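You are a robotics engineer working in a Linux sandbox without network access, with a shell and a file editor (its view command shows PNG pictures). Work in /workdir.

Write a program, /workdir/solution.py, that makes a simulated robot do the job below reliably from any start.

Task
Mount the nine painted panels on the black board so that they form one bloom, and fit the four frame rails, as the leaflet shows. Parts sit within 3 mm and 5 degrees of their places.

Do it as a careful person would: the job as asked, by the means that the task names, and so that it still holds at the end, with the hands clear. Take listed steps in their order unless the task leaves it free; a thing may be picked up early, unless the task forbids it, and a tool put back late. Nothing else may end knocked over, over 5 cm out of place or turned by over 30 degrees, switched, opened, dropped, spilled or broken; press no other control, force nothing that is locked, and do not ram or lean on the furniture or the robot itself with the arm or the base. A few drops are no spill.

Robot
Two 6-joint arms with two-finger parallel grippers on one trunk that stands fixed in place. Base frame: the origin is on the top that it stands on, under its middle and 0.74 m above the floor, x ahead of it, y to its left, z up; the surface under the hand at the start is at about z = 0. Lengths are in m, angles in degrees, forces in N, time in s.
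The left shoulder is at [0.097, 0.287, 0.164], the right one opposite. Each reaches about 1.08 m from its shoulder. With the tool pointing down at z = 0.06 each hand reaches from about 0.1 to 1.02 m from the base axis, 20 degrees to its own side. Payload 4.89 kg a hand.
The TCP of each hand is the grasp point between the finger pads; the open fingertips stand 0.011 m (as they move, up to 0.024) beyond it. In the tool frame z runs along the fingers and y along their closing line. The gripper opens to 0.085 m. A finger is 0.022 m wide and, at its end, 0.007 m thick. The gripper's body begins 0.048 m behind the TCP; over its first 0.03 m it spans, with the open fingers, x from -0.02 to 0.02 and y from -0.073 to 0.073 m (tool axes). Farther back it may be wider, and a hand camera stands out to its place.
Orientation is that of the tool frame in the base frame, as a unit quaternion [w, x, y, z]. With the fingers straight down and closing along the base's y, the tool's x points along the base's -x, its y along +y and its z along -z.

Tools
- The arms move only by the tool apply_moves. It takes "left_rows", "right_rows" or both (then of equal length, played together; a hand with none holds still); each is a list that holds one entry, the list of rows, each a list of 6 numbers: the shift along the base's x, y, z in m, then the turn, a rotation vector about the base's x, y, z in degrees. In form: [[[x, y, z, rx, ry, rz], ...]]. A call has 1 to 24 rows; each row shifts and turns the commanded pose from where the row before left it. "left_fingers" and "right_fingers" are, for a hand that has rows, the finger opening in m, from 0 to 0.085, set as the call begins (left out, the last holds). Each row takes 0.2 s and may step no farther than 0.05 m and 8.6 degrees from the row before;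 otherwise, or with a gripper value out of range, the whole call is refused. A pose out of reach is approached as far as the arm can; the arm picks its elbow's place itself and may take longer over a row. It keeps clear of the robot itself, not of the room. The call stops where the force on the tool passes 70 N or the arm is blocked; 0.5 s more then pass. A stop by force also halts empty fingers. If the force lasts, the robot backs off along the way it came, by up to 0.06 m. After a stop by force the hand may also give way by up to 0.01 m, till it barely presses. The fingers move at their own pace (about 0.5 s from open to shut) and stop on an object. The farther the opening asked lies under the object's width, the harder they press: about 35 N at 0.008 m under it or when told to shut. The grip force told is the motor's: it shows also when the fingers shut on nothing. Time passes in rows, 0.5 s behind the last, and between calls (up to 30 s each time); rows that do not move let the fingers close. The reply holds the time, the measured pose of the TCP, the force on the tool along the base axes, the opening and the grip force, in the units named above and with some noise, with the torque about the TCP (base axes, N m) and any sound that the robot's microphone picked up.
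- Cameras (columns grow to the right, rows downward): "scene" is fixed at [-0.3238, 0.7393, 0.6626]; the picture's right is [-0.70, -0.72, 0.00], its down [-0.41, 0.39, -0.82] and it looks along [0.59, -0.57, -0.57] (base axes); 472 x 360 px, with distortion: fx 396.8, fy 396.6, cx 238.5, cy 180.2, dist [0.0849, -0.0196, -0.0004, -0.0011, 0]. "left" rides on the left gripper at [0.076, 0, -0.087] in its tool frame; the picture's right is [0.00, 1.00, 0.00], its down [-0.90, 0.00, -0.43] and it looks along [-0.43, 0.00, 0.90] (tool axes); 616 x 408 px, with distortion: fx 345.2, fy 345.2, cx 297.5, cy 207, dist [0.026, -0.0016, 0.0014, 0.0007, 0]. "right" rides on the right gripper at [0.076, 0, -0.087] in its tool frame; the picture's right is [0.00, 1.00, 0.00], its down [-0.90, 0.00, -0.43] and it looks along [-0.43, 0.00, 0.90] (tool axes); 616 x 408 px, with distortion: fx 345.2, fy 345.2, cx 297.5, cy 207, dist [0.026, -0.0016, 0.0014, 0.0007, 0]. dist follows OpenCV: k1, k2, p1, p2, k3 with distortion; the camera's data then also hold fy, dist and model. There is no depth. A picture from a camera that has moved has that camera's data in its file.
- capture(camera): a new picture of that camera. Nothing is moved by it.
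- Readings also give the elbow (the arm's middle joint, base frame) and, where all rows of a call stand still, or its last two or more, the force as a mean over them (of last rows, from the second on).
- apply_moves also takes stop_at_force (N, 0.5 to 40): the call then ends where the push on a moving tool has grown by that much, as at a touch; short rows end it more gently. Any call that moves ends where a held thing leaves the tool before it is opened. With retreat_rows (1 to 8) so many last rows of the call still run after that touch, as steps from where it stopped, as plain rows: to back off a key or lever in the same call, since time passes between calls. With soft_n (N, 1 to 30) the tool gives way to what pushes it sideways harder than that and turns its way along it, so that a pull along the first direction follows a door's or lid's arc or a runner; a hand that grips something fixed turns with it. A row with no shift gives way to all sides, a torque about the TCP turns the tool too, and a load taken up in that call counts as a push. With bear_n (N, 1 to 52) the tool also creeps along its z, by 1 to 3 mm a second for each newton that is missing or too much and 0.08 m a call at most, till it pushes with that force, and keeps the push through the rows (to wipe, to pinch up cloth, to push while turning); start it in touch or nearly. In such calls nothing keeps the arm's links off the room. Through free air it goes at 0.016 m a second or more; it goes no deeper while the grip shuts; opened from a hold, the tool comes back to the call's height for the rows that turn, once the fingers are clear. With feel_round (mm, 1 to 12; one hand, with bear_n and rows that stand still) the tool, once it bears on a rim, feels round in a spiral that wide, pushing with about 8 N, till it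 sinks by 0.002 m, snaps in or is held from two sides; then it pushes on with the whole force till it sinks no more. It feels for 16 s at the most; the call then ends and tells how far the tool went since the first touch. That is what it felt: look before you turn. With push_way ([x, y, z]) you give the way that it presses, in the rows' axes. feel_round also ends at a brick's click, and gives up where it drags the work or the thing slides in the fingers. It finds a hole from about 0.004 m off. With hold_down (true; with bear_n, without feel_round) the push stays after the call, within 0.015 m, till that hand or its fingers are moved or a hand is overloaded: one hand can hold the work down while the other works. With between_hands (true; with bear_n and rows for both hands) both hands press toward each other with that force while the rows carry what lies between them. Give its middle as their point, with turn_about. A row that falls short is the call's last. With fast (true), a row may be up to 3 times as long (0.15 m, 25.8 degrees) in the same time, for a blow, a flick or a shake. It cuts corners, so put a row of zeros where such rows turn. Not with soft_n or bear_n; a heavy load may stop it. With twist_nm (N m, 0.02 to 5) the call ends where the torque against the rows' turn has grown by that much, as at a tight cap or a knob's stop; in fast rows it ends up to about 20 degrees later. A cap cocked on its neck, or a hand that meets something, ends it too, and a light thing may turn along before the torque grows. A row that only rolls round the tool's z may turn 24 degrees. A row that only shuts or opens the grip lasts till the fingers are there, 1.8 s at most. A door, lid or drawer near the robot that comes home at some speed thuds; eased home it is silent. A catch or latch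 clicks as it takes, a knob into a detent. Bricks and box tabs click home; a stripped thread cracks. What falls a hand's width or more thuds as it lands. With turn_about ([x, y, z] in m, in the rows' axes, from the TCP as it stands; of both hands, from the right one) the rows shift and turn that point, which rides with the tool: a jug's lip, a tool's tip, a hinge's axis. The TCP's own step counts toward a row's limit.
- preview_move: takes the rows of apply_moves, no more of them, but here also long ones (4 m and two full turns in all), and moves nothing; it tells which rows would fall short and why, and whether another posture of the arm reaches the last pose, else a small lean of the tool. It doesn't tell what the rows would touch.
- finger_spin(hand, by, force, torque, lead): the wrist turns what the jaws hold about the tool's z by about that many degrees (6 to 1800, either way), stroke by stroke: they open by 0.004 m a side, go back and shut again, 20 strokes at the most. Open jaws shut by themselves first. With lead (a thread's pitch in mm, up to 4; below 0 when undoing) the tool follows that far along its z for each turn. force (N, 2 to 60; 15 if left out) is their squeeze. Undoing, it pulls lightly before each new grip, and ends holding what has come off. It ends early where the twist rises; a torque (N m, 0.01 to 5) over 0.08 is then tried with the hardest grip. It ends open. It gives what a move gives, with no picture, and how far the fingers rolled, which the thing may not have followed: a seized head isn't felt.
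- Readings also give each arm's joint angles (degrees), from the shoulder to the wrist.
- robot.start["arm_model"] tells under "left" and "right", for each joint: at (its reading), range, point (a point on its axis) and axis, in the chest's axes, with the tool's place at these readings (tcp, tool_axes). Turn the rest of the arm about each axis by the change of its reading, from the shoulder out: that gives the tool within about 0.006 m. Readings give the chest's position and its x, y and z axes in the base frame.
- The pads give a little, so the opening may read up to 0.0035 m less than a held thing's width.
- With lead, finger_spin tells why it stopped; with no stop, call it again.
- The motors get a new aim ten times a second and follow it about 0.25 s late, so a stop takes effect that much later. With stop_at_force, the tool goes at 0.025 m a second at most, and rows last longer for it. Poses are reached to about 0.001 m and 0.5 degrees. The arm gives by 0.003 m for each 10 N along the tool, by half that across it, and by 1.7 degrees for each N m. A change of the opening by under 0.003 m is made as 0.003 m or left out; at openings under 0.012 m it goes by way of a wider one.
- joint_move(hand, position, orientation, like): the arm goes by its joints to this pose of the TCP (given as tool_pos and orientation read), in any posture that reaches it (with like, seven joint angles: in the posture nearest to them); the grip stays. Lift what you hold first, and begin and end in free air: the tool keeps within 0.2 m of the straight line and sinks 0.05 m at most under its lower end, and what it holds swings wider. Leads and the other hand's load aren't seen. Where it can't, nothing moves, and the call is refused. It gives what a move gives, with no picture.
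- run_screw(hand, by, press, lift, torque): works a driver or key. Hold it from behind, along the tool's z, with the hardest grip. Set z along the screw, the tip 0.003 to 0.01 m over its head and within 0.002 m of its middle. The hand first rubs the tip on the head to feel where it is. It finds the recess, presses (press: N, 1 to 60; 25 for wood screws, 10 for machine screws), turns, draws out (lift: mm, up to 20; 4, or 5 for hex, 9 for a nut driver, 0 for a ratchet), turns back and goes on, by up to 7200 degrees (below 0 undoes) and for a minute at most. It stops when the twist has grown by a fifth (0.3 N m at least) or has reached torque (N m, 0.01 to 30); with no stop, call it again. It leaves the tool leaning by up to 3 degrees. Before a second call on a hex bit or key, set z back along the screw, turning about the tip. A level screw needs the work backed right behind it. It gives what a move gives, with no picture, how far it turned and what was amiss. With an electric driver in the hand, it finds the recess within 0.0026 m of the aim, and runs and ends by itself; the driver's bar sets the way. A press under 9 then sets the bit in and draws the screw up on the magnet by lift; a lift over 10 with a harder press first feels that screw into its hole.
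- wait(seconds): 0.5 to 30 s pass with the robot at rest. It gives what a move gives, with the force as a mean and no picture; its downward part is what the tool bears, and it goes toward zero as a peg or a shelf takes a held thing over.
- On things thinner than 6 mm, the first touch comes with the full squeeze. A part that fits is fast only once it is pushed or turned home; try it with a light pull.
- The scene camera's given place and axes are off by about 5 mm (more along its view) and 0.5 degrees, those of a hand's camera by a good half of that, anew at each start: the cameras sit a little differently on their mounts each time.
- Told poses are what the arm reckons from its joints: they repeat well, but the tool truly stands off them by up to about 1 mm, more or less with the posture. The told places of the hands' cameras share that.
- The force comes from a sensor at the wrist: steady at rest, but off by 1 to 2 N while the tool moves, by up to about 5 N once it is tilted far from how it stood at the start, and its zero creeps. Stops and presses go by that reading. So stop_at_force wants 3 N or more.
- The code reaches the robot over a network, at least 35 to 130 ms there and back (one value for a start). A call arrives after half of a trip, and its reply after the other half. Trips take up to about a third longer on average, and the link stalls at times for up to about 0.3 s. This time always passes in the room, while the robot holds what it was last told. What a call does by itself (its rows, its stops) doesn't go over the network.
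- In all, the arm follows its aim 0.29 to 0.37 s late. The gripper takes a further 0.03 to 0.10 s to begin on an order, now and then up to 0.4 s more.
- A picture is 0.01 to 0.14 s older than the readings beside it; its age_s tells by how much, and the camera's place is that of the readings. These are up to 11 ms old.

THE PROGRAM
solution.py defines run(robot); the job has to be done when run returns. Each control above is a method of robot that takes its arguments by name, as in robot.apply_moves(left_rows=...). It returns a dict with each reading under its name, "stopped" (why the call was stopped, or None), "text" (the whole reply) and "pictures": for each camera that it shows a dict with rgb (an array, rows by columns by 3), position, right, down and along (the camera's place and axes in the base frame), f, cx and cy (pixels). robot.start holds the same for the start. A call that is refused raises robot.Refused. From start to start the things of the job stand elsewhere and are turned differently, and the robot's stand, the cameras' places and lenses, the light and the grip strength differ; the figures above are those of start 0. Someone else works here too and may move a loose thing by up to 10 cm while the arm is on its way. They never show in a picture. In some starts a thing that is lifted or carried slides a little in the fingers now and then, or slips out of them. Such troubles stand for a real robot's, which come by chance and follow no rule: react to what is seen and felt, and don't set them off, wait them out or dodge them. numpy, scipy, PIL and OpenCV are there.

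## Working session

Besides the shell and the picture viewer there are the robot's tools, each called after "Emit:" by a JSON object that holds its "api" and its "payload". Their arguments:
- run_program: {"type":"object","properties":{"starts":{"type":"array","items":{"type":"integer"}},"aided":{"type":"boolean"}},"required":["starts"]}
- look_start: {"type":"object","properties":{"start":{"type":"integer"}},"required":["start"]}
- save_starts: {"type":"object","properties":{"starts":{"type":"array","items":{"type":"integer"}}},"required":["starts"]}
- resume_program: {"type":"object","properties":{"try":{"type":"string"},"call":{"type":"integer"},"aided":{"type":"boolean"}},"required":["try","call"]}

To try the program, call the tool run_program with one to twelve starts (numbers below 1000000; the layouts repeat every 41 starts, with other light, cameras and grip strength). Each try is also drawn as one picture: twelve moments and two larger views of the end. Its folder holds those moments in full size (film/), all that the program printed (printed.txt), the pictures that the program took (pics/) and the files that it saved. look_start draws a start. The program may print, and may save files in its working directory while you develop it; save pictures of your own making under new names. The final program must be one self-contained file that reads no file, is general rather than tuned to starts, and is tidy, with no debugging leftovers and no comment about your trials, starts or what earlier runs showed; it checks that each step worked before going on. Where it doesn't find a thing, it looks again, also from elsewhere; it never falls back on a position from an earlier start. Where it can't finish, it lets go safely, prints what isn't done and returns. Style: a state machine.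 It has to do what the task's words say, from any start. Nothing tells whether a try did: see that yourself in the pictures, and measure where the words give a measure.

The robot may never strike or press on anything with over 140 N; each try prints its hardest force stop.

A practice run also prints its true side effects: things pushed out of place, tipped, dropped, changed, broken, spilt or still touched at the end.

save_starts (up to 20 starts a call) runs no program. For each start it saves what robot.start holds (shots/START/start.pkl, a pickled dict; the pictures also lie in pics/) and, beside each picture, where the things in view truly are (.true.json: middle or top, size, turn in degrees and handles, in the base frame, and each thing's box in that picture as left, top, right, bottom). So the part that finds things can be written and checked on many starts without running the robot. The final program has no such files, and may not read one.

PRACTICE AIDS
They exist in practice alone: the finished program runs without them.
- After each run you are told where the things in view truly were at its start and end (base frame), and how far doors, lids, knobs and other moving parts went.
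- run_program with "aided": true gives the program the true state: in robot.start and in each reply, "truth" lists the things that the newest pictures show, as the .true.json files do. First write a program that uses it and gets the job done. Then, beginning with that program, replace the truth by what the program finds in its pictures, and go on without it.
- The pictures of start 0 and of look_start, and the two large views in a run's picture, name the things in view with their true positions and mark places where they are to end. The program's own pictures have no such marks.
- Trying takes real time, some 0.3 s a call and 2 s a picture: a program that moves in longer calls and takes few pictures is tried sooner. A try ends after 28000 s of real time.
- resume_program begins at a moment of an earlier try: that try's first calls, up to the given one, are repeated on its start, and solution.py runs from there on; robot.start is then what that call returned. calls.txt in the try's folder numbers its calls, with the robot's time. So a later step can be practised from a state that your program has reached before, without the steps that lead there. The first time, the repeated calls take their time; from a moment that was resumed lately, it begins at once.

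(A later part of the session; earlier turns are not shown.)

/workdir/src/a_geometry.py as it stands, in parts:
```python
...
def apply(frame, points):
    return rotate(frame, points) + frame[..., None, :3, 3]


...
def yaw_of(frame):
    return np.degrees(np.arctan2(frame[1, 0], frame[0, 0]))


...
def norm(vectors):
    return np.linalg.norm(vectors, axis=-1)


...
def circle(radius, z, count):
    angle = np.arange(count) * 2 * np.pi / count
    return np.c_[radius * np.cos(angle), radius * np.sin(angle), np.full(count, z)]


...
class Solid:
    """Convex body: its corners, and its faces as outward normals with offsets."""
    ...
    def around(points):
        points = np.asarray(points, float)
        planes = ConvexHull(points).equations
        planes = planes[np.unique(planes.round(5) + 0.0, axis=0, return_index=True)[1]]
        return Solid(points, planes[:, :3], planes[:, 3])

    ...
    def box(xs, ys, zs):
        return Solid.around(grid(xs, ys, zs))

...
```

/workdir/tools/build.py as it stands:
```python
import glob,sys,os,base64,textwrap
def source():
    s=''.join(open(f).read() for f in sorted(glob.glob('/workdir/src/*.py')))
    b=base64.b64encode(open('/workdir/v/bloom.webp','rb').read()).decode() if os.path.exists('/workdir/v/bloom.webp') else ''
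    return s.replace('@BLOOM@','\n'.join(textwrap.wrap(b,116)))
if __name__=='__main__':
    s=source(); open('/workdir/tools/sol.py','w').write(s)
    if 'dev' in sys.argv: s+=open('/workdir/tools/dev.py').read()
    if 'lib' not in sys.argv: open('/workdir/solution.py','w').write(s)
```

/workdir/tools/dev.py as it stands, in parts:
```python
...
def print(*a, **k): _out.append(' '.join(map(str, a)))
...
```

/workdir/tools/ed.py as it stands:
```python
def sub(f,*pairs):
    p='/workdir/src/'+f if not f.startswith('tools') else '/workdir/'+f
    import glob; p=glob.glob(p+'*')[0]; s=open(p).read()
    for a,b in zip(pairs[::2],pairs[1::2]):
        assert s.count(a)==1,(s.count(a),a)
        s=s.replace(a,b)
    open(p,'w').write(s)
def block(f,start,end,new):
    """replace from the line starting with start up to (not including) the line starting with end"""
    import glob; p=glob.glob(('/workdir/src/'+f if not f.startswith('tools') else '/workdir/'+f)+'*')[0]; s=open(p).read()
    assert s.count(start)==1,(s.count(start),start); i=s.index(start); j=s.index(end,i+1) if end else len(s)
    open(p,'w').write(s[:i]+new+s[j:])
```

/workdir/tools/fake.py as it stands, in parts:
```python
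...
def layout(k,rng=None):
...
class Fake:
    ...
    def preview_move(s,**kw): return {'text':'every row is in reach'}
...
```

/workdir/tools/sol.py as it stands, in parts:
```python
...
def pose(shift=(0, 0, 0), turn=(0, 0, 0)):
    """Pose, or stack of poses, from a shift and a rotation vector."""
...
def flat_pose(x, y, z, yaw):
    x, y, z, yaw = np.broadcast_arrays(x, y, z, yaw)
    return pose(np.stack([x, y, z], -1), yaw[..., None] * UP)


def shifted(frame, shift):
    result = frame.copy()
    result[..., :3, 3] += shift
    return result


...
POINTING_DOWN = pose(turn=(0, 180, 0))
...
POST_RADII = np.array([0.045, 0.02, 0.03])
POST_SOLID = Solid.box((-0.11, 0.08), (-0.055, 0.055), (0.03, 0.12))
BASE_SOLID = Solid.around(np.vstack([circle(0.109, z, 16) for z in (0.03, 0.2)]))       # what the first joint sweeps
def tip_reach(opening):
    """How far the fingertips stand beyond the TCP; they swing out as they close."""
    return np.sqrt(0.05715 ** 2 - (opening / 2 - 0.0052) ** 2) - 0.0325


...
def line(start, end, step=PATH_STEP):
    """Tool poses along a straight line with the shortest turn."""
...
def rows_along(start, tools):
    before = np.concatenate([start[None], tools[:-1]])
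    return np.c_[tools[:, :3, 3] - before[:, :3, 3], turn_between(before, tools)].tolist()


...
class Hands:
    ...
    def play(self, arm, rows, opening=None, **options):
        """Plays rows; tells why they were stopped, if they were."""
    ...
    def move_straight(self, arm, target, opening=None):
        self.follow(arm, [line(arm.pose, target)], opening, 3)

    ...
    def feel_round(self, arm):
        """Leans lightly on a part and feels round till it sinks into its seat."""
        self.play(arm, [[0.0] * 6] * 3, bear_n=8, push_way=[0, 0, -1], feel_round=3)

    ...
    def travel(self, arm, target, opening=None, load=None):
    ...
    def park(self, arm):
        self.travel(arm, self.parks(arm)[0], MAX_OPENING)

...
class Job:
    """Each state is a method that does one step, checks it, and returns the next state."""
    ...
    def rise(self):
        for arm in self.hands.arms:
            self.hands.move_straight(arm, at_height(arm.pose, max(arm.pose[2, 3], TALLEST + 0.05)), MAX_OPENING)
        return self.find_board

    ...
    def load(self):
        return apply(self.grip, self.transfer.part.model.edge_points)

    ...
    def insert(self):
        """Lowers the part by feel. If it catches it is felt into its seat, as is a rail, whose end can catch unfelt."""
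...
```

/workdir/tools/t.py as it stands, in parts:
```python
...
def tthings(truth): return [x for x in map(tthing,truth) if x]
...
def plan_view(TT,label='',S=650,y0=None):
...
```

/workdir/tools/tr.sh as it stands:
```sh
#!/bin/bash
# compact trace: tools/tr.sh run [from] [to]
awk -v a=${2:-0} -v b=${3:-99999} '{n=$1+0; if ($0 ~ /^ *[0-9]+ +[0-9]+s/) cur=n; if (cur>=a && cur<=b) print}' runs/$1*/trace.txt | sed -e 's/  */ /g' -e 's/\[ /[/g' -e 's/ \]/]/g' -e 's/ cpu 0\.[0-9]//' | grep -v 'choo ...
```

```bash
cd /workdir/tools; cat > x.py <<'EOF'
from fake import *
rows=[]
for k in range(41):
    allt={}
    for kk in (k,k+41,k+82):
        for f in glob.glob(f'/workdir/shots/{kk}/pics/*.true.json'):
            for t in json.load(open(f))['things']: allt[t['name'],tuple(t['centre'])]=t
    TT=tthings(allt.values())
    for m,f in TT:
        if m.name.startswith('panel') or 'rail' in m.name:
            P=apply(f,m.edge_points)
            for y in (.42,-.42,0):
                c=np.array([.06,y]) if y else np.zeros(2)
                d=norm(P[:,:2]-c).min()
                if d<.125: rows.append((d,k,m.name,f[:2,3],norm(f[:2,3]-c),yaw_of(f),y))
for r in sorted(rows,key=lambda r:r[0]): print(f'{r[0]:.3f}',*r[1:4],f'{r[4]:.3f} {r[5]:.0f}',r[6])
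TT=layout(37); cv2.imwrite('/workdir/v/a.png',plan_view(TT,'37',S=900))
EOF
python3 x.py
```

```text
0.065 37 panel 2 [0.1   0.014] 0.101 139 0
0.069 32 long rail [ 0.087 -0.072] 0.113 -83 0
0.075 35 panel 2 [0.108 0.003] 0.108 -106 0
0.085 15 panel 3 [0.17  0.393] 0.113 93 0.42
0.086 36 panel 5 [ 0.121 -0.016] 0.122 -74 0
0.089 31 panel 5 [0.125 0.03 ] 0.129 145 0
0.090 40 panel 5 [ 0.113 -0.044] 0.121 -100 0
0.092 2 panel 2 [0.155 0.342] 0.123 -13 0.42
0.096 19 panel 8 [0.126 0.002] 0.126 99 0
0.097 16 panel 2 [0.076 0.288] 0.133 -23 0.42
0.097 9 panel 2 [0.178 0.397] 0.120 160 0.42
0.098 20 panel 5 [ 0.123 -0.033] 0.127 -26 0
0.100 29 panel 8 [0.187 0.443] 0.129 154 0.42
0.102 37 long rail [ 0.272 -0.384] 0.215 0 -0.42
0.103 37 panel 1 [ 0.075 -0.097] 0.123 -136 0
0.103 37 panel 8 [0.018 0.302] 0.125 53 0.42
0.103 21 panel 6 [0.112 0.083] 0.139 73 0
0.105 0 panel 5 [0.179 0.354] 0.136 -130 0.42
0.105 35 panel 1 [0.159 0.331] 0.133 -168 0.42
0.106 32 panel 8 [0.013 0.135] 0.136 -133 0
0.106 37 panel 5 [0.063 0.119] 0.135 -126 0
0.107 11 panel 1 [0.165 0.334] 0.136 -175 0.42
0.107 11 panel 9 [0.119 0.066] 0.136 162 0
0.108 32 panel 6 [0.106 0.091] 0.140 106 0
0.108 39 panel 3 [0.074 0.288] 0.133 108 0.42
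0.110 14 panel 2 [0.17  0.325] 0.145 -103 0.42
0.113 24 panel 1 [ 0.139 -0.021] 0.141 17 0
0.115 26 panel 2 [0.209 0.434] 0.150 45 0.42
0.116 20 panel 6 [0.208 0.395] 0.150 -133 0.42
0.116 19 long rail [ 0.289 -0.444] 0.230 -2 -0.42
0.116 18 panel 4 [0.155 0.306] 0.148 -28 0.42
0.120 22 panel 3 [0.183 0.334] 0.150 -66 0.42
0.122 15 short rail [ 0.186 -0.098] 0.210 2 0
0.122 5 panel 2 [0.215 0.451] 0.158 -45 0.42
0.123 0 panel 1 [0.109 0.105] 0.151 88 0
0.124 32 long rail [ 0.297 -0.399] 0.238 -174 -0.42
0.125 9 panel 5 [0.163 0.294] 0.163 67 0.42
```

View /workdir/v/a.png

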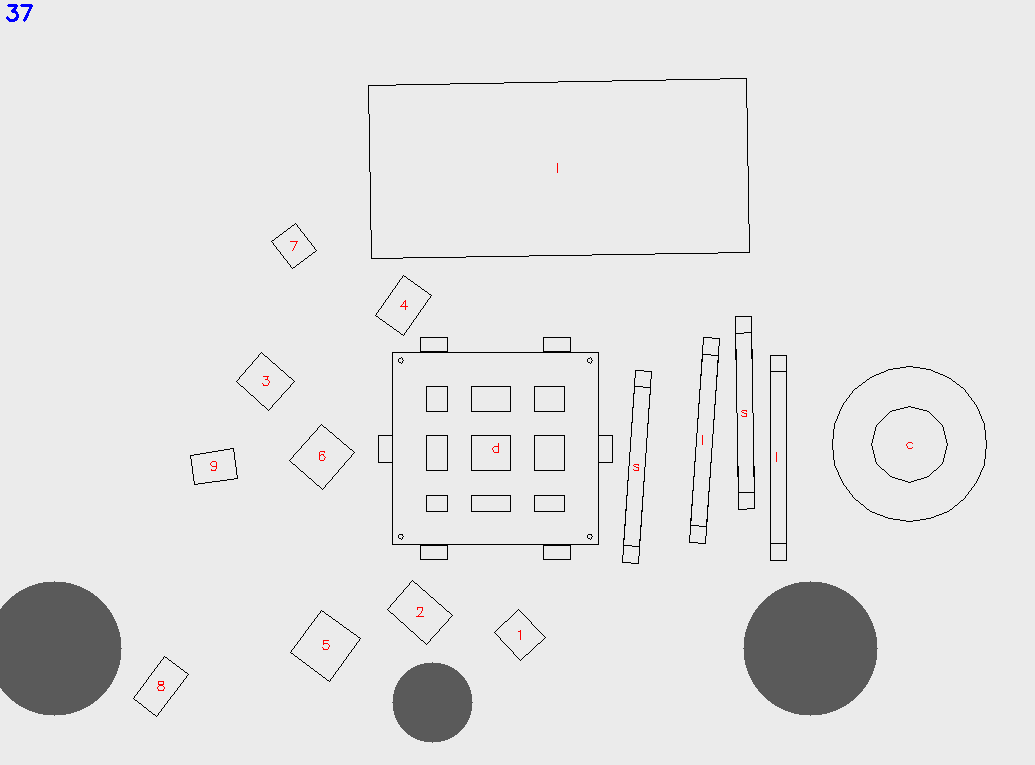

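```bash
cd /workdir; ls shots/37/pics runs/ | head -40; python3 - <<'EOF'
import cv2,numpy as np,glob
ims=[cv2.imread(f'/workdir/shots/{k}/pics/000_scene.png') for k in (37,78) if glob.glob(f'/workdir/shots/{k}/pics/000_scene.png')]
ims+= [cv2.imread(f'/workdir/shots/{k}/pics/000_scene.png') for k in (35,)]
cv2.imwrite('v/a.png',np.hstack([cv2.resize(i,(708,540),interpolation=cv2.INTER_CUBIC) for i in ims]))
EOF
```

```text
runs/:
002_start1
005_start4
006_start4
007_start4
008_start4
009_start4
010_start3
011_start15
011_start5
012_start15
012_start3
012_start4
012_start5
013_start15
014_start15
015_start15
015_start3
015_start4
015_start5
016_start4

shots/37/pics:
000_left.json
000_left.png
000_left.true.json
000_right.json
000_right.png
000_right.true.json
000_scene.json
000_scene.png
000_scene.true.json
```

View /workdir/v/a.png

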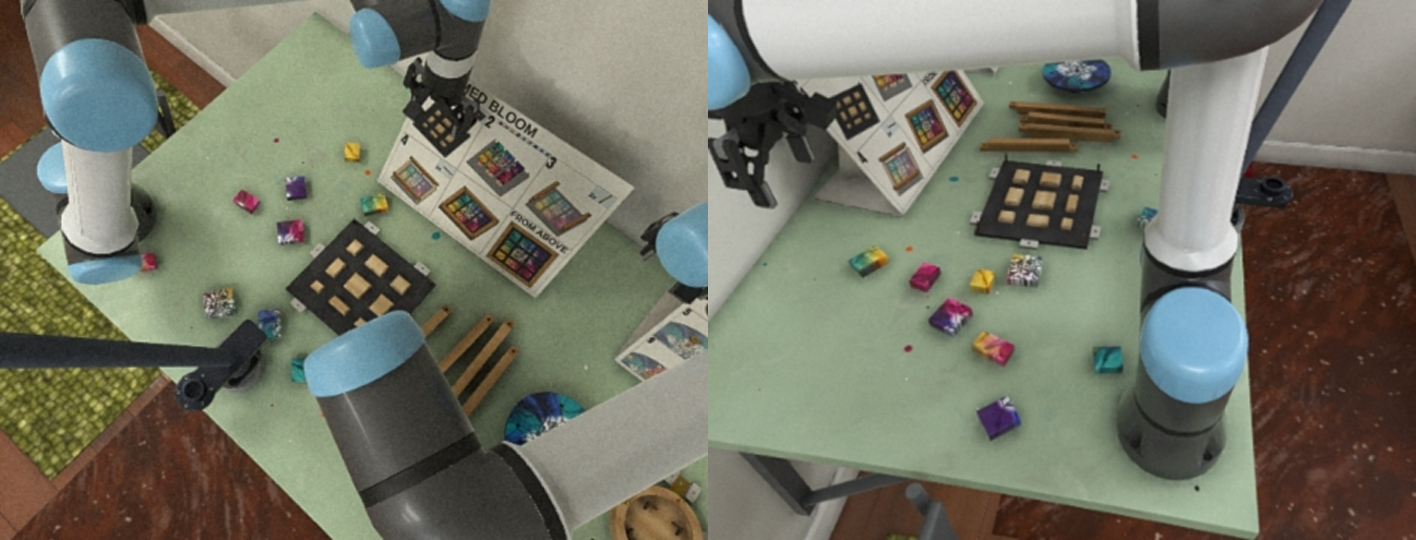

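```bash
cd /workdir; python3 tools/build.py lib; cat tools/sol.py > solution.py; cat >> solution.py <<'EOF'

def run(robot):
    J=Job(robot); H=J.hands; S=J.scene; J.rise(); arm=H.arms[1]
    S.leaflet.missing=False; S.board.frame=flat_pose(.332,.53,0,0); S.bases=[]
    def tip(x,y,z,yaw=0,tilt=50):
        T=pose(turn=(0,0,yaw))@pose(turn=(0,tilt,0))@POINTING_DOWN
        return shifted(T,np.array([x,y,z])-tip_reach(0)*T[:3,2])
    H.park(H.arms[0])
    H.travel(arm,tip(.16,0,.14),0.0)
    for y,z in [(0,.1),(0,.08),(0,.06),(0,.04),(0,.02),(-.03,.04),(-.03,.08),(-.055,.04),(-.055,.08),(.03,.04)]:
        H.move_straight(arm,tip(.11,y,z))
        tgt=tip(.02,y,z)
        pv=robot.preview_move(right_rows=[rows_along(arm.pose,line(arm.pose,tgt,.005))])['text']
        st=H.play(arm,rows_along(arm.pose,line(arm.pose,tgt,.004)),stop_at_force=5)
        print(y,z,'tip',(apply(arm.pose,np.array([[0,0,tip_reach(0)]]))[0]*1000).round(1),arm.force,(st or '')[:70],'|',pv[:140])
        H.play(arm,[[.01,0,0,0,0,0]]*2)
        H.move_straight(arm,tip(.11,y,z))
EOF
```

```text
(no output)
```

Emit:
{"api": "run_program", "payload": {"starts": [8], "aided": true}}

```text
start 8: the program ran to its end; ended at 96 s after 54 calls; force stops 0; side effects: none; picture: runs/017_start8/film.png
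truly, at the start (base frame, m): painted panel middle [0.322, 0.789, 0.009], turned -98.0 degrees; painted panel middle [0.163, 0.562, 0.009], turned 11.0 degrees; painted panel middle [0.367, 0.906, 0.009], turned -113.0 degrees; painted panel middle [0.386, 0.982, 0.009], turned -122.0 degrees; painted panel middle [0.141, 0.773, 0.009], turned 58.0 degrees; painted panel middle [0.585, 0.761, 0.009], turned -6.0 degrees; painted panel middle [0.45, 0.722, 0.009], turned -25.0 degrees; painted panel middle [0.137, 0.935, 0.009], turned 87.0 degrees; painted panel middle [0.131, 0.688, 0.009], turned 40.0 degrees; short frame rail middle [0.29, 0.358, 0.011], turned 2.0 degrees; long frame rail middle [0.325, 0.314, 0.011], turned 1.0 degrees; short frame rail middle [0.405, 0.239, 0.011], turned 14.0 degrees; long frame rail middle [0.414, 0.137, 0.011], turned -179.0 degrees; poured clock face middle [0.337, 0.07, 0.034], turned -70.0 degrees; clock leaflet middle [0.646, -0.15, 0.133], turned -90.0 degrees; clock case middle [0.357, -0.15, 0.021], turned -90.0 degrees
truly, at the end (base frame, m): painted panel middle [0.322, 0.789, 0.009], turned -98.0 degrees; painted panel middle [0.163, 0.562, 0.009], turned 11.0 degrees; painted panel middle [0.367, 0.906, 0.009], turned -113.0 degrees; painted panel middle [0.386, 0.982, 0.009], turned -122.0 degrees; painted panel middle [0.141, 0.773, 0.009], turned 58.0 degrees; painted panel middle [0.585, 0.761, 0.009], turned -6.0 degrees; painted panel middle [0.45, 0.722, 0.009], turned -25.0 degrees; painted panel middle [0.137, 0.935, 0.009], turned 87.0 degrees; painted panel middle [0.131, 0.688, 0.009], turned 40.0 degrees; short frame rail middle [0.29, 0.358, 0.011], turned 2.0 degrees; long frame rail middle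 [0.325, 0.314, 0.011], turned 1.0 degrees; short frame rail middle [0.405, 0.239, 0.011], turned 14.0 degrees; long frame rail middle [0.414, 0.137, 0.011], turned -179.0 degrees; poured clock face middle [0.337, 0.07, 0.034], turned -70.0 degrees; drying puck middle [0.337, 0.07, 0.015], turned -90.0 degrees; clock case middle [0.357, -0.15, 0.021], turned -90.0 degrees
0 0.1 tip [25.4 -0.8 99.5] [ 1.7  2.  -0.3]  | right hand would fall short: row 19 (row 19: the arm would meet the robot's body; short by 0.005 m and 0.0 degrees; no clear posture reaches
0 0.08 tip [39.8  0.2 79.1] [1.2 2.  0.2]  | right hand would fall short: row 15, 16, 17, 18 (row 15: the arm would meet the robot's body; short by 0.005 m and 0.0 degrees; no clear pos
0 0.06 tip [39.6 -0.  60.4] [2.  2.7 0.2]  | right hand would fall short: row 15, 16, 17, 18 (row 15: the arm would meet the robot's body; short by 0.005 m and 0.0 degrees; no clear pos
0 0.04 tip [58.5 -0.2 40.4] [2.  2.2 0.7]  | right hand would fall short: row 12, 13, 14, 15, 16, 17, 18, 19 (row 12: the arm would meet the robot's body; short by 0.005 m and 0.0 degre
0 0.02 tip [60.1  0.1 19.9] [2.2 1.7 0.4]  | right hand would fall short: row 11, 12, 13, 14, 15, 16, 17, 18 (row 11: the arm would meet the robot's body; short by 0.005 m and 0.0 degre
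-0.03 0.04 tip [ 52.9 -30.2  39.5] [2.4 1.9 0.5]  | right hand would fall short: row 13, 14, 15, 16, 17, 18 (row 13: the arm would meet the robot's body; short by 0.005 m and 0.0 degrees; no c
-0.03 0.08 tip [ 28.8 -30.   80.2] [2.6 2.1 1. ]  | right hand would fall short: row 17, 18 (row 17: the arm would meet the robot's body; short by 0.004 m and 0.0 degrees; no clear posture rea
-0.055 0.04 tip [ 28.3 -54.8  39.9] [2.7 1.5 0.5]  | right hand would fall short: row 18, 19 (row 18: the arm would meet the robot's body; short by 0.004 m and 0.0 degrees; no clear posture rea
-0.055 0.08 tip [ 20.6 -54.8  79.3] [2.7 1.7 0. ]  | every row is in reach
0.03 0.04 tip [52.5 30.1 39.8] [2.9 2.2 0.5]  | right hand would fall short: row 13, 14, 15, 16, 17, 18 (row 13: the arm would meet the robot's body; short by 0.005 m and 0.0 degrees; no c
```

```bash
cd /workdir; cat > /tmp/e.py <<'EOF'
import sys; sys.path.insert(0,'/workdir/tools')
from ed import *
sub('d_','POST_SOLID = Solid.box((-0.11, 0.08), (-0.055, 0.055), (0.03, 0.12))','POST_SOLID = Solid.around(np.vstack([circle(0.057, z, 16) for z in (0, 0.11)]))')
EOF
python3 /tmp/e.py; python3 tools/build.py dev
cd tools; OMP_NUM_THREADS=1 timeout 300 python3 fake.py 37 35 32 36
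```

```text
37 [ 0.282 -0.07 ] 13s rows 1680 R1 L3 L7 L9 L4 L2t10 R6 L8t40o12~ L8 L5 Ls Ls Rlt10 Rlo12 []
35 [ 0.332 -0.02 ] 5s rows 1469 L7 L1t40o12 L9 L3t10 R2t10 L4 L8 L6 L5 Rs Rs Rl Rl []
32 [ 0.282 -0.02 ] 7s rows 1562 L1 L7 L3 L9 L6 L8 L4t10 L2t30 L5 Rs Ls Rl Rlo25 []
36 [0.332 0.03 ] 5s rows 1458 L1 L3 L9t10 L7 L4 L2 R8 L6t10 L5 Rs Rs Rl Ll []
```

Emit:
{"api": "run_program", "payload": {"starts": [15,37,4,24], "aided": true}}

```text
start 15: the program ran to its end; ended at 658 s after 395 calls; force stops 0; side effects: none; picture: runs/018_start15/film.png
truly, at the start (base frame, m): painted panel middle [0.458, 0.286, 0.009], turned 118.0 degrees; painted panel middle [0.182, 0.307, 0.009], turned -102.0 degrees; painted panel middle [0.17, 0.393, 0.009], turned 3.0 degrees; painted panel middle [0.37, 0.396, 0.009], turned 123.0 degrees; painted panel middle [0.337, 0.267, 0.009], turned 24.0 degrees; painted panel middle [0.516, 0.387, 0.009], turned 12.0 degrees; painted panel middle [0.54, 0.325, 0.009], turned 7.0 degrees; painted panel middle [0.26, 0.534, 0.009], turned -160.0 degrees; short frame rail middle [0.186, -0.098, 0.011], turned 2.0 degrees; short frame rail middle [0.379, -0.149, 0.011], turned 6.0 degrees; long frame rail middle [0.31, -0.235, 0.011], turned 3.0 degrees; framing leaflet middle [0.669, 0.005, 0.133], turned -94.0 degrees; back board middle [0.332, 0.08, 0.016], turned -90.0 degrees; poured clock face middle [0.337, -0.38, 0.034], turned -70.0 degrees
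truly, at the end (base frame, m): painted panel middle [0.387, 0.145, 0.018], turned -90.0 degrees; painted panel middle [0.387, 0.085, 0.018], turned -90.0 degrees; painted panel middle [0.387, 0.02, 0.018], turned -90.0 degrees; painted panel middle [0.327, 0.145, 0.018], turned -90.0 degrees; painted panel middle [0.327, 0.085, 0.018], turned -90.0 degrees; painted panel middle [0.327, 0.02, 0.018], turned -90.0 degrees; painted panel middle [0.272, 0.145, 0.018], turned -88.0 degrees; painted panel middle [0.272, 0.085, 0.018], turned -90.0 degrees; painted panel middle [0.271, 0.021, 0.018], turned -89.0 degrees; short frame rail middle [0.332, 0.185, 0.02], turned 0.0 degrees; long frame rail middle [0.234, 0.081, 0.02], turned -90.0 degrees; short frame rail middle [0.332, -0.025, 0.02], turned 0.0 degrees; long frame rail middle [0.43, 0.08, 0.02], turned 90.0 degrees; back board middle [0.332, 0.08, 0.016], turned -90.0 degrees; poured clock face middle [0.337, -0.38, 0.034], turned -70.0 degrees; framing leaflet middle [0.669, 0.005, 0.133], turned -94.0 degrees
395 calls 658.1 s; misses 0 presses 0 | grasp: the fingers did not close on panel 2 / All panels and rails are seated.

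start 37: the program ran to its end; ended at 848 s after 485 calls; force stops 0; side effects: none; picture: runs/018_start37/film.png
truly, at the start (base frame, m): painted panel middle [0.075, -0.097, 0.009], turned 134.0 degrees; painted panel middle [0.1, 0.014, 0.009], turned 49.0 degrees; painted panel middle [0.357, 0.186, 0.009], turned -132.0 degrees; painted panel middle [0.441, 0.032, 0.009], turned 55.0 degrees; painted panel middle [0.063, 0.119, 0.009], turned 144.0 degrees; painted panel middle [0.273, 0.123, 0.009], turned 49.0 degrees; painted panel middle [0.507, 0.154, 0.009], turned -143.0 degrees; painted panel middle [0.018, 0.302, 0.009], turned -37.0 degrees; painted panel middle [0.262, 0.243, 0.009], turned -82.0 degrees; short frame rail middle [0.262, -0.227, 0.011], turned -4.0 degrees; long frame rail middle [0.291, -0.302, 0.011], turned -4.0 degrees; short frame rail middle [0.322, -0.347, 0.011], turned 1.0 degrees; long frame rail middle [0.272, -0.384, 0.011], turned 0.0 degrees; framing leaflet middle [0.593, -0.141, 0.133], turned -89.0 degrees; back board middle [0.282, -0.07, 0.016], turned -90.0 degrees; clock leaflet middle [0.596, -0.75, 0.133], turned -90.0 degrees
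truly, at the end (base frame, m): painted panel middle [0.337, -0.004, 0.018], turned -92.0 degrees; painted panel middle [0.336, -0.064, 0.018], turned -90.0 degrees; painted panel middle [0.337, -0.129, 0.018], turned -90.0 degrees; painted panel middle [0.276, -0.004, 0.018], turned -90.0 degrees; painted panel middle [0.276, -0.064, 0.018], turned -90.0 degrees; painted panel middle [0.276, -0.129, 0.018], turned -90.0 degrees; painted panel middle [0.221, -0.005, 0.018], turned -90.0 degrees; painted panel middle [0.221, -0.064, 0.018], turned -90.0 degrees; painted panel middle [0.221, -0.129, 0.018], turned -90.0 degrees; short frame rail middle [0.281, -0.175, 0.02], turned 0.0 degrees; long frame rail middle [0.38, -0.069, 0.02], turned -90.0 degrees; short frame rail middle [0.282, 0.036, 0.02], turned 0.0 degrees; long frame rail middle [0.183, -0.069, 0.02], turned -90.0 degrees; back board middle [0.281, -0.069, 0.016], turned -90.0 degrees; framing leaflet middle [0.593, -0.141, 0.133], turned -89.0 degrees
485 calls 847.6 s; misses 1 presses 0 | grasp: the fingers did not close on panel 2 / long rail doesn't sit in its seat / All panels and rails are seated.

start 4: the program ran to its end; ended at 1017 s after 595 calls; force stops 0; side effects: none; picture: runs/018_start4/film.png
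truly, at the start (base frame, m): painted panel middle [0.474, 0.188, 0.009], turned -70.0 degrees; painted panel middle [0.41, 0.284, 0.009], turned -73.0 degrees; painted panel middle [0.362, 0.481, 0.009], turned 157.0 degrees; painted panel middle [0.174, 0.004, 0.009], turned 66.0 degrees; painted panel middle [0.269, 0.251, 0.009], turned -123.0 degrees; painted panel middle [0.529, 0.386, 0.009], turned 10.0 degrees; painted panel middle [0.153, 0.11, 0.009], turned -139.0 degrees; painted panel middle [0.173, 0.24, 0.009], turned 129.0 degrees; painted panel middle [0.293, 0.347, 0.009], turned -52.0 degrees; short frame rail middle [0.344, -0.146, 0.011], turned 173.0 degrees; long frame rail middle [0.382, -0.2, 0.011], turned -3.0 degrees; short frame rail middle [0.307, -0.278, 0.011], turned -2.0 degrees; long frame rail middle [0.304, -0.342, 0.011], turned -170.0 degrees; framing leaflet middle [0.617, 0.064, 0.133], turned -90.0 degrees; poured clock face middle [0.337, -0.43, 0.034], turned -70.0 degrees; back board middle [0.332, 0.03, 0.016], turned -90.0 degrees
truly, at the end (base frame, m): painted panel middle [0.387, 0.095, 0.018], turned -92.0 degrees; painted panel middle [0.387, 0.035, 0.018], turned -90.0 degrees; painted panel middle [0.387, -0.03, 0.018], turned -90.0 degrees; painted panel middle [0.326, 0.095, 0.018], turned -90.0 degrees; painted panel middle [0.326, 0.035, 0.018], turned -90.0 degrees; painted panel middle [0.327, -0.03, 0.018], turned -90.0 degrees; painted panel middle [0.271, 0.095, 0.018], turned -91.0 degrees; painted panel middle [0.271, 0.036, 0.018], turned -90.0 degrees; painted panel middle [0.271, -0.03, 0.018], turned -89.0 degrees; short frame rail middle [0.332, -0.075, 0.02], turned 180.0 degrees; long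 frame rail middle [0.43, 0.03, 0.02], turned -90.0 degrees; short frame rail middle [0.331, 0.136, 0.02], turned 0.0 degrees; long frame rail middle [0.233, 0.031, 0.02], turned -90.0 degrees; back board middle [0.331, 0.03, 0.016], turned -90.0 degrees; framing leaflet middle [0.617, 0.064, 0.133], turned -90.0 degrees
595 calls 1016.8 s; misses 1 presses 0 | lift: the left arm did not get through: stopped in row 4 (left hand): the held thing left  / carry: the left arm did not get through: stopped in row 4 (left hand): the held thing left / seek: panel 6 is nowhere to be seen / seek: the left arm did not get through: out of reach / All panels and rails are seated.

start 24: the program ran to its end; ended at 707 s after 385 calls; force stops 0; side effects: none; picture: runs/018_start24/film.png
truly, at the start (base frame, m): painted panel middle [0.139, -0.021, 0.009], turned -73.0 degrees; painted panel middle [0.419, 0.204, 0.009], turned 179.0 degrees; painted panel middle [0.524, 0.2, 0.009], turned -49.0 degrees; painted panel middle [0.428, 0.103, 0.009], turned -116.0 degrees; painted panel middle [0.366, 0.304, 0.009], turned 43.0 degrees; painted panel middle [0.095, 0.202, 0.009], turned 78.0 degrees; painted panel middle [0.208, 0.138, 0.009], turned 56.0 degrees; painted panel middle [0.599, 0.3, 0.009], turned 144.0 degrees; painted panel middle [0.352, 0.135, 0.009], turned 54.0 degrees; short frame rail middle [0.339, -0.45, 0.011], turned -177.0 degrees; long frame rail middle [0.304, -0.287, 0.011], turned 11.0 degrees; short frame rail middle [0.308, -0.354, 0.011], turned 1.0 degrees; long frame rail middle [0.332, -0.395, 0.011], turned 0.0 degrees; framing leaflet middle [0.589, -0.064, 0.133], turned -87.0 degrees; poured clock face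 middle [0.337, -0.53, 0.034], turned -70.0 degrees; drying puck middle [0.337, -0.53, 0.015], turned -90.0 degrees
truly, at the end (base frame, m): painted panel middle [0.387, -0.004, 0.018], turned -90.0 degrees; painted panel middle [0.388, -0.064, 0.018], turned -90.0 degrees; painted panel middle [0.388, -0.129, 0.018], turned -90.0 degrees; painted panel middle [0.328, -0.004, 0.018], turned -90.0 degrees; painted panel middle [0.327, -0.064, 0.018], turned -90.0 degrees; painted panel middle [0.328, -0.129, 0.018], turned -90.0 degrees; painted panel middle [0.272, -0.004, 0.018], turned -90.0 degrees; painted panel middle [0.272, -0.064, 0.018], turned -90.0 degrees; short frame rail middle [0.339, -0.45, 0.011], turned -177.0 degrees; long frame rail middle [0.304, -0.287, 0.011], turned 11.0 degrees; short frame rail middle [0.333, -0.175, 0.02], turned 0.0 degrees; long frame rail middle [0.332, -0.395, 0.011], turned 0.0 degrees; poured clock face middle [0.337, -0.53, 0.034], turned -70.0 degrees; drying puck middle [0.337, -0.53, 0.015], turned -90.0 degrees
385 calls 707.2 s; misses 0 presses 0 | seek: short rail is nowhere to be seen / seek: short rail is nowhere to be seen / Not done: left short rail, far long rail, near long rail
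```

```bash
cd /workdir; tools/tr.sh 018_start24 | sed -n '1,12p'; tools/tr.sh 018_start24 270 400 | cut -c1-170
```

```text
 2 16s cpu 6.5 find_board>calibrate missing clock face,panel 1,short rail,short rail,long rail,long rail
 8 104s cpu20.0 calibrate>survey missing clock face,short rail,short rail,long rail,long rail
 left [-2.349 -3.486 3.302] [-0.398 0.144 -0.192] [332.026 -70.026 -0.] [0. 0. 0.099]
 right [1.023 -1.929 -0.922] [-0.183 0.33 -0.358] [330.88 -70.274 -0.] [0. 0. 0.103]
 49 129s cpu 5.3 survey>choose missing short rail
 58 129s plan>approach left panel 7 at [0.208 0.137 0.009] w 0.033 tilt 0 cost 0.0 open 0.055 out 0.000 rel 0.0 SEAT
 58 140s approach>grasp err [0.5 0. -0.1] -0.3 tilt 0.0/0
 64 146s grasp>lift w 0.0328 F [0. -0.1 0.]
 71 163s align>insert slid [-0.8 0.9 1.1] [-0.1 0.1 0.] rel 0.0 err [-0.2 0.2 -1.7] -0.0 tilt 0.2/0
 75 165s insert>check_entry dz -1.2 calls 1 F [0.2 0.3 -0.3]
 76 166s check_entry>release slid [0.2 -0. -0.4] [-0.1 -0.6 -0.] rel 0.0 | off [0.4 -0.2 -0.8] [0.5 -0. -0.1] max 0.5 -0.6 err [-0.2 0.6 -0.8] -0.0 tilt 0.5/0
 81 172s verify>choose panel 7 err [-0.4 0.1 0.1] 0.1 tilt 0.6/0 | off [0.2 -0.8 0.1] [0.6 0.2 -0.] max 0.9 0.4
 270 480s insert>check_entry dz 5.4 calls 1 F [0.5 -0.4 -0.2]
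 271 482s check_entry>release slid [0.2 -0.1 -0.] [-0.1 -0.8 0.] rel 0.0055 | off [-0.3 0.5 5.5] [0.1 -0.8 -0.] max 0.7 5.9 err [-0.3 0.4 -0.5] 0.1 tilt 0.8/0
 276 488s cpu 1.8 verify>choose panel 5 err [-0.6 0.3 0.3] 0.2 tilt 0.6/0 | off [-0.6 0.3 0.3] [0.1 -0.6 0.1] max 0.8 0.6
 278 488s plan>approach right short rail at [0.309 -0.354 0.011] w 0.018 tilt 0 cost 3.0 open 0.032 out 0.000 rel 0.0 SEAT
 278 502s cpu 2.1 approach>grasp err [-1. 0.1 -0.1] 0.4 tilt 0.0/0
 285 509s grasp>lift w 0.0180 F [-0.2 0.3 0.5]
 290 518s align>insert slid [-0.4 -0.1 -0.] [-0.1 0.4 -0.2] rel 0.0 err [-1.2 0.2 0.5] -0.1 tilt 0.8/0
 STOP 296 stopped in row 3 (right hand): it sank and bears again, or is held from two sides; the commanded pose is now the measured one
 294 532s insert>check_entry dz -1.2 calls 2 F [0.6 -2.8 0.5]
 296 533s check_entry>release slid [-0.7 -0.4 -0.9] [-0. 0.9 -0.3] rel 0.0 | off [0.8 1.5 -1.] [-0.7 0.3 -0.2] max 2.3 -0.3 err [-0.1 0.3 -1.] -0.1 tilt 0.7/1
 302 546s cpu 2.1 verify>choose right short rail err [-1.8 0.9 -0.1] -0.0 tilt 0.8/0 | off [0.1 1.2 -0.1] [-0.8 -0.1 -0.1] max 1.6 0.2
 307 546s choose>seek left short rail try 0
seek: short rail is nowhere to be seen
 346 630s recover>let_go 
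 346 630s let_go>choose 
 346 630s choose>seek left short rail try 4
seek: short rail is nowhere to be seen
 384 703s recover>let_go 
 384 703s let_go>choose 
 384 703s choose>finish left short rail try 8
 384 707s finish>None 
Not done: left short rail, far long rail, near long rail
```

```bash
cd /workdir; for s in 15 37 4; do echo == $s; tools/tr.sh 018_start$s | grep -n -B3 -A8 -E "^[a-z_]+:|doesn't sit|check_entry>align" | cut -c1-170 | cut -d- -f2- ; done
```

```text
== 15
 206 354s verify>choose panel 6 err [-0.7 -0.3 -0.4] 0.2 tilt 0.5/0 | off [-0.4 -0.4 -0.4] [-0.2 -0.5 0.2] max 0.7 -0.1
 208 354s plan>approach left panel 2 at [0.181 0.307 0.009] w 0.043 tilt 30 cost 4.4 open 0.065 out 0.000 rel 0.0 SEAT
 208 360s approach>grasp err [-0.4 0.5 -0.4] -0.2 tilt 0.0/0
51:grasp: the fingers did not close on panel 2
 216 365s recover>let_go 
 216 369s let_go>choose 
 218 369s choose>seek panel 2 try 1
 218 374s seek>choose missing 
 221 374s plan>approach left panel 2 at [0.254 0.374 0.009] w 0.058 tilt 20 cost 2.6 open 0.080 out 0.000 rel 0.0055 SEAT
 221 378s approach>grasp err [-0.5 0.4 -0.2] -0.0 tilt 0.0/0
 226 384s grasp>lift w 0.0580 F [-1.3 -0.3 0.7]
 231 393s align>insert slid [0.1 0.6 0.7] [0.1 0.2 0.1] rel 0.003 err [-0.3 0.2 -0.8] 0.2 tilt 0.2/0
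== 37
 183 324s verify>choose panel 4 err [0.1 -0.8 -0.] -0.2 tilt 0.2/0 | off [0.8 0.5 -0.] [0. 0.2 -0.1] max 1.1 0.1
 185 324s plan>approach left panel 2 at [0.1 0.014 0.009] w 0.043 tilt 10 cost 1.8 open 0.065 out 0.000 rel 0.0 SEAT
 185 330s approach>grasp err [0.1 -0.4 -0.2] -0.2 tilt 0.0/0
43:grasp: the fingers did not close on panel 2
 193 336s recover>let_go 
 193 339s let_go>choose 
 195 339s choose>seek panel 2 try 1
 195 347s cpu 1.1 seek>choose missing panel 8
 199 347s plan>approach right panel 2 at [0.098 -0.064 0.009] w 0.058 tilt 10 cost 1.6 open 0.080 out 0.000 rel 0.0055 SEAT
 199 368s approach>grasp err [0.1 -0.4 -0.4] -0.0 tilt 0.0/0
 207 374s grasp>lift w 0.0580 F [0. 0. 1.2]
 213 387s align>insert slid [-0.5 0.1 0.8] [0.1 1. 0.1] rel 0.0055 err [0.6 0.4 -1.4] 0.2 tilt 0.7/0
-
 431 774s align>insert slid [-0.4 0.8 0.7] [0.1 -0.7 0.1] rel 0.0 err [-0.5 -0.2 -1.2] 0.1 tilt 0.9/0
 STOP 437 stopped in row 3 (right hand): it sank and bears again, or is held from two sides; the commanded pose is now the measured one
 435 782s insert>check_entry dz 9.2 calls 2 F [0.1 0. 0.4]
1.9 -1. 11.1] [0.8 0.5 -0.8] max 3.6 12.7 err [-0.4 -0.3 0.1] 0.3 tilt 1.0/0
 440 789s align>insert slid [-0.3 -0.1 0.7] [0. 0. -0.] rel 0.0 err [-0.7 0.8 -0.2] 0.3 tilt 0.9/0
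 STOP 446 stopped in row 3 (right hand): it sank and bears again, or is held from two sides; the commanded pose is now the measured one
 444 795s insert>check_entry dz 6.4 calls 2 F [0.1 -0.6 1.]
 446 796s check_entry>release slid [0.3 0. 0.] [0.1 1.7 0.1] rel 0.0 | off [-1.3 1.2 6.3] [-1.8 -0.1 -0.5] max 2.9 9.9 err [-0.8 -0.1 0.3] 0.5 tilt 1.8/3
117:long rail doesn't sit in its seat
 452 807s verify>choose near long rail err [0. -1.1 -0.9] 0.2 tilt 2.1/3 | off [-2.4 0.2 5.1] [-0.3 3.2 179.1] max 4.3 9.2
 457 807s plan>approach right long rail at [0.181 -0.07 0.025] w 0.018 tilt 0 cost 2.2 open 0.040 out 0.000 rel 0.0 SEAT
 457 812s approach>grasp err [-0.9 -0.9 -0.2] 0.2 tilt 4.0/3
 462 818s grasp>lift w 0.0181 F [0.4 0.3 1.3]
 467 825s align>insert slid [-0.8 0.3 0.9] [0. -1.1 -0.] rel 0.0 err [-0.5 -0.2 -0.1] 0.0 tilt 1.1/2
 STOP 473 stopped in row 3 (right hand): it sank and bears again, or is held from two sides; the commanded pose is now the measured one
 471 834s insert>check_entry dz -1.7 calls 2 F [0.1 -0.2 0.9]
 473 835s check_entry>release slid [0.4 0. 0.4] [-0. 2.1 -0.1] rel 0.0 | off [-0.8 0.9 0.] [0.6 -0. 0.1] max 1.4 1.1 err [-0.4 -0.4 0.] 0.1 tilt 0.6/0
== 4
 213 367s approach>grasp err [-0.1 0.4 -0.3] 0.2 tilt 0.0/0
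 218 373s grasp>lift w 0.0428 F [-0.2 0.1 0.7]
 STOP 222 stopped in row 4 (left hand): the held thing left the tool; the commanded pose is now the measured one
54:lift: the left arm did not get through: stopped in row 4 (left hand): the held thing left the tool; the commanded pose is now the measured one
 222 377s let_go>choose 
 224 377s choose>seek panel 2 try 1
 224 381s seek>choose missing 
 227 381s plan>approach left panel 2 at [0.41 0.282 0.044] w 0.043 tilt 0 cost 0.0 open 0.065 out 0.000 rel 0.0 SEAT
 227 385s approach>choose err [0.8 -1.2 9.5] 1.0 tilt 18.0/0
 232 385s plan>approach left panel 2 at [0.411 0.283 0.019] w 0.043 tilt 0 cost 0.0 open 0.065 out 0.000 rel 0.0 SEAT
 232 389s approach>choose err [0.3 0.1 -0.4] 0.2 tilt 3.0/0
 237 389s plan>approach left panel 6 at [0.528 0.386 0.009] w 0.048 tilt 0 cost 0.6 open 0.070 out 0.000 rel 0.0 SEAT
-
 242 398s approach>grasp err [0.4 -0.4 -0.6] 0.1 tilt 0.0/0
 247 404s grasp>lift w 0.0481 F [-0.8 0. 0.5]
 STOP 252 stopped in row 4 (left hand): the held thing left the tool; the commanded pose is now the measured one
68:carry: the left arm did not get through: stopped in row 4 (left hand): the held thing left the tool; the commanded pose is now the measured one
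 252 407s recover>let_go 
 252 410s let_go>choose 
 254 410s choose>seek panel 6 try 2
72:seek: panel 6 is nowhere to be seen
 316 527s recover>let_go 
 316 527s let_go>choose 
 316 527s plan>approach left panel 5 at [0.269 0.251 0.009] w 0.058 tilt 0 cost 0.6 open 0.080 out 0.000 rel 0.0055 SEAT
 316 534s cpu 1.6 approach>grasp err [0.3 -0.5 -0.4] 0.0 tilt 0.0/0
 321 541s grasp>lift w 0.0580 F [-0.2 0.4 1.]
 326 550s align>insert slid [0.1 0.2 0.6] [-0.2 0.2 0.1] rel 0.0055 err [0.9 0.3 -1.] 0.0 tilt 0.3/0
 330 552s insert>check_entry dz 5.5 calls 1 F [0.6 -0.4 0.8]
 331 553s check_entry>release slid [0. -0. 0.1] [0.1 -0.5 0.] rel 0.0055 | off [-0.1 -0.4 5.4] [-0.1 -0.4 -0.1] max 0.5 5.6 err [1.1 -0.5 -0.6] -0.0 tilt 0.4/0
-
 353 584s check_entry>release slid [0. 0. 0.] [0. -0.2 -0.] rel 0.0055 | off [0.3 -0.3 5.] [0.1 -0.5 0.5] max 0.8 5.2 err [1. 0.6 -1.] 0.5 tilt 0.5/1
 358 590s cpu 1.4 verify>choose panel 2 err [0.9 -0.1 -0.4] -0.0 tilt 0.1/0 | off [0.2 -0. -0.4] [-0. 0.1 -0.1] max 0.3 -0.4
 360 590s choose>seek panel 6 try 6
90:seek: the left arm did not get through: out of reach
 416 708s recover>let_go 
 416 708s let_go>choose 
 416 708s choose>seek panel 6 try 6
 416 781s cpu 8.2 seek>choose missing 
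 450 781s plan>approach left panel 6 at [0.519 0.345 0.017] w 0.048 tilt 0 cost 0.6 open 0.070 out 0.000 rel 0.0055 SEAT
 450 793s approach>grasp err [-0.3 0.5 -2.] -0.2 tilt 0.9/0
 457 799s grasp>lift w 0.0481 F [-0.5 0.2 0.6]
 463 812s align>insert slid [0. -0.8 -1.1] [0.2 -0.1 -0.] rel 0.0055 err [0.7 -0. -1.4] 0.0 tilt 0.6/1
-
 539 935s align>insert slid [0.2 0.1 0.9] [0. -0.1 -0.1] rel 0.0055 err [-0.2 0.2 -1.2] 0.2 tilt 0.4/0
 STOP 545 stopped in row 3 (right hand): it sank and bears again, or is held from two sides; the commanded pose is now the measured one
 543 941s insert>check_entry dz 9.3 calls 2 F [-1. -0.4 0.2]
0.2 -0.1 0.7] [-0. 1.9 0.1] rel 0.0055 | off [0.4 -0.1 10.4] [-0.6 -0.1 0.1] max 0.6 11.6 err [0.5 -0.3 -0.6] 0.1 tilt 0.6/0
 548 949s align>insert slid [0. 0.1 -0.4] [0. -0.1 -0.1] rel 0.0055 err [0.5 -0.5 -0.5] 0.2 tilt 0.7/0
 STOP 554 stopped in row 3 (right hand): it sank and bears again, or is held from two sides; the commanded pose is now the measured one
 552 954s insert>check_entry dz -0.7 calls 2 F [-0.6 0. 0.2]
 554 955s check_entry>release slid [-0. -0.1 0.1] [0. -0.1 0.1] rel 0.0055 | off [0.3 -0.7 -0.3] [-0.7 -0.1 -0.3] max 1.3 1.1 err [0.4 0.1 -0.3] -0.2 tilt 0.7/0
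 560 962s verify>choose far long rail err [-0.2 -0.7 -0.2] 0.0 tilt 0.7/0 | off [-0.3 -0.5 -0.2] [-1.1 -0.1 -180.] max 0.7 0.0
 562 962s cpu 1.9 plan>approach right long rail at [0.304 -0.342 0.011] w 0.018 tilt 10 cost 3.5 open 0.026 out 0.006 rel 0.0 SEAT
 562 971s approach>grasp err [-0.1 0.1 -0.] 0.0 tilt 0.0/0
 567 977s grasp>lift w 0.0179 F [-1.2 0.4 1.1]
```

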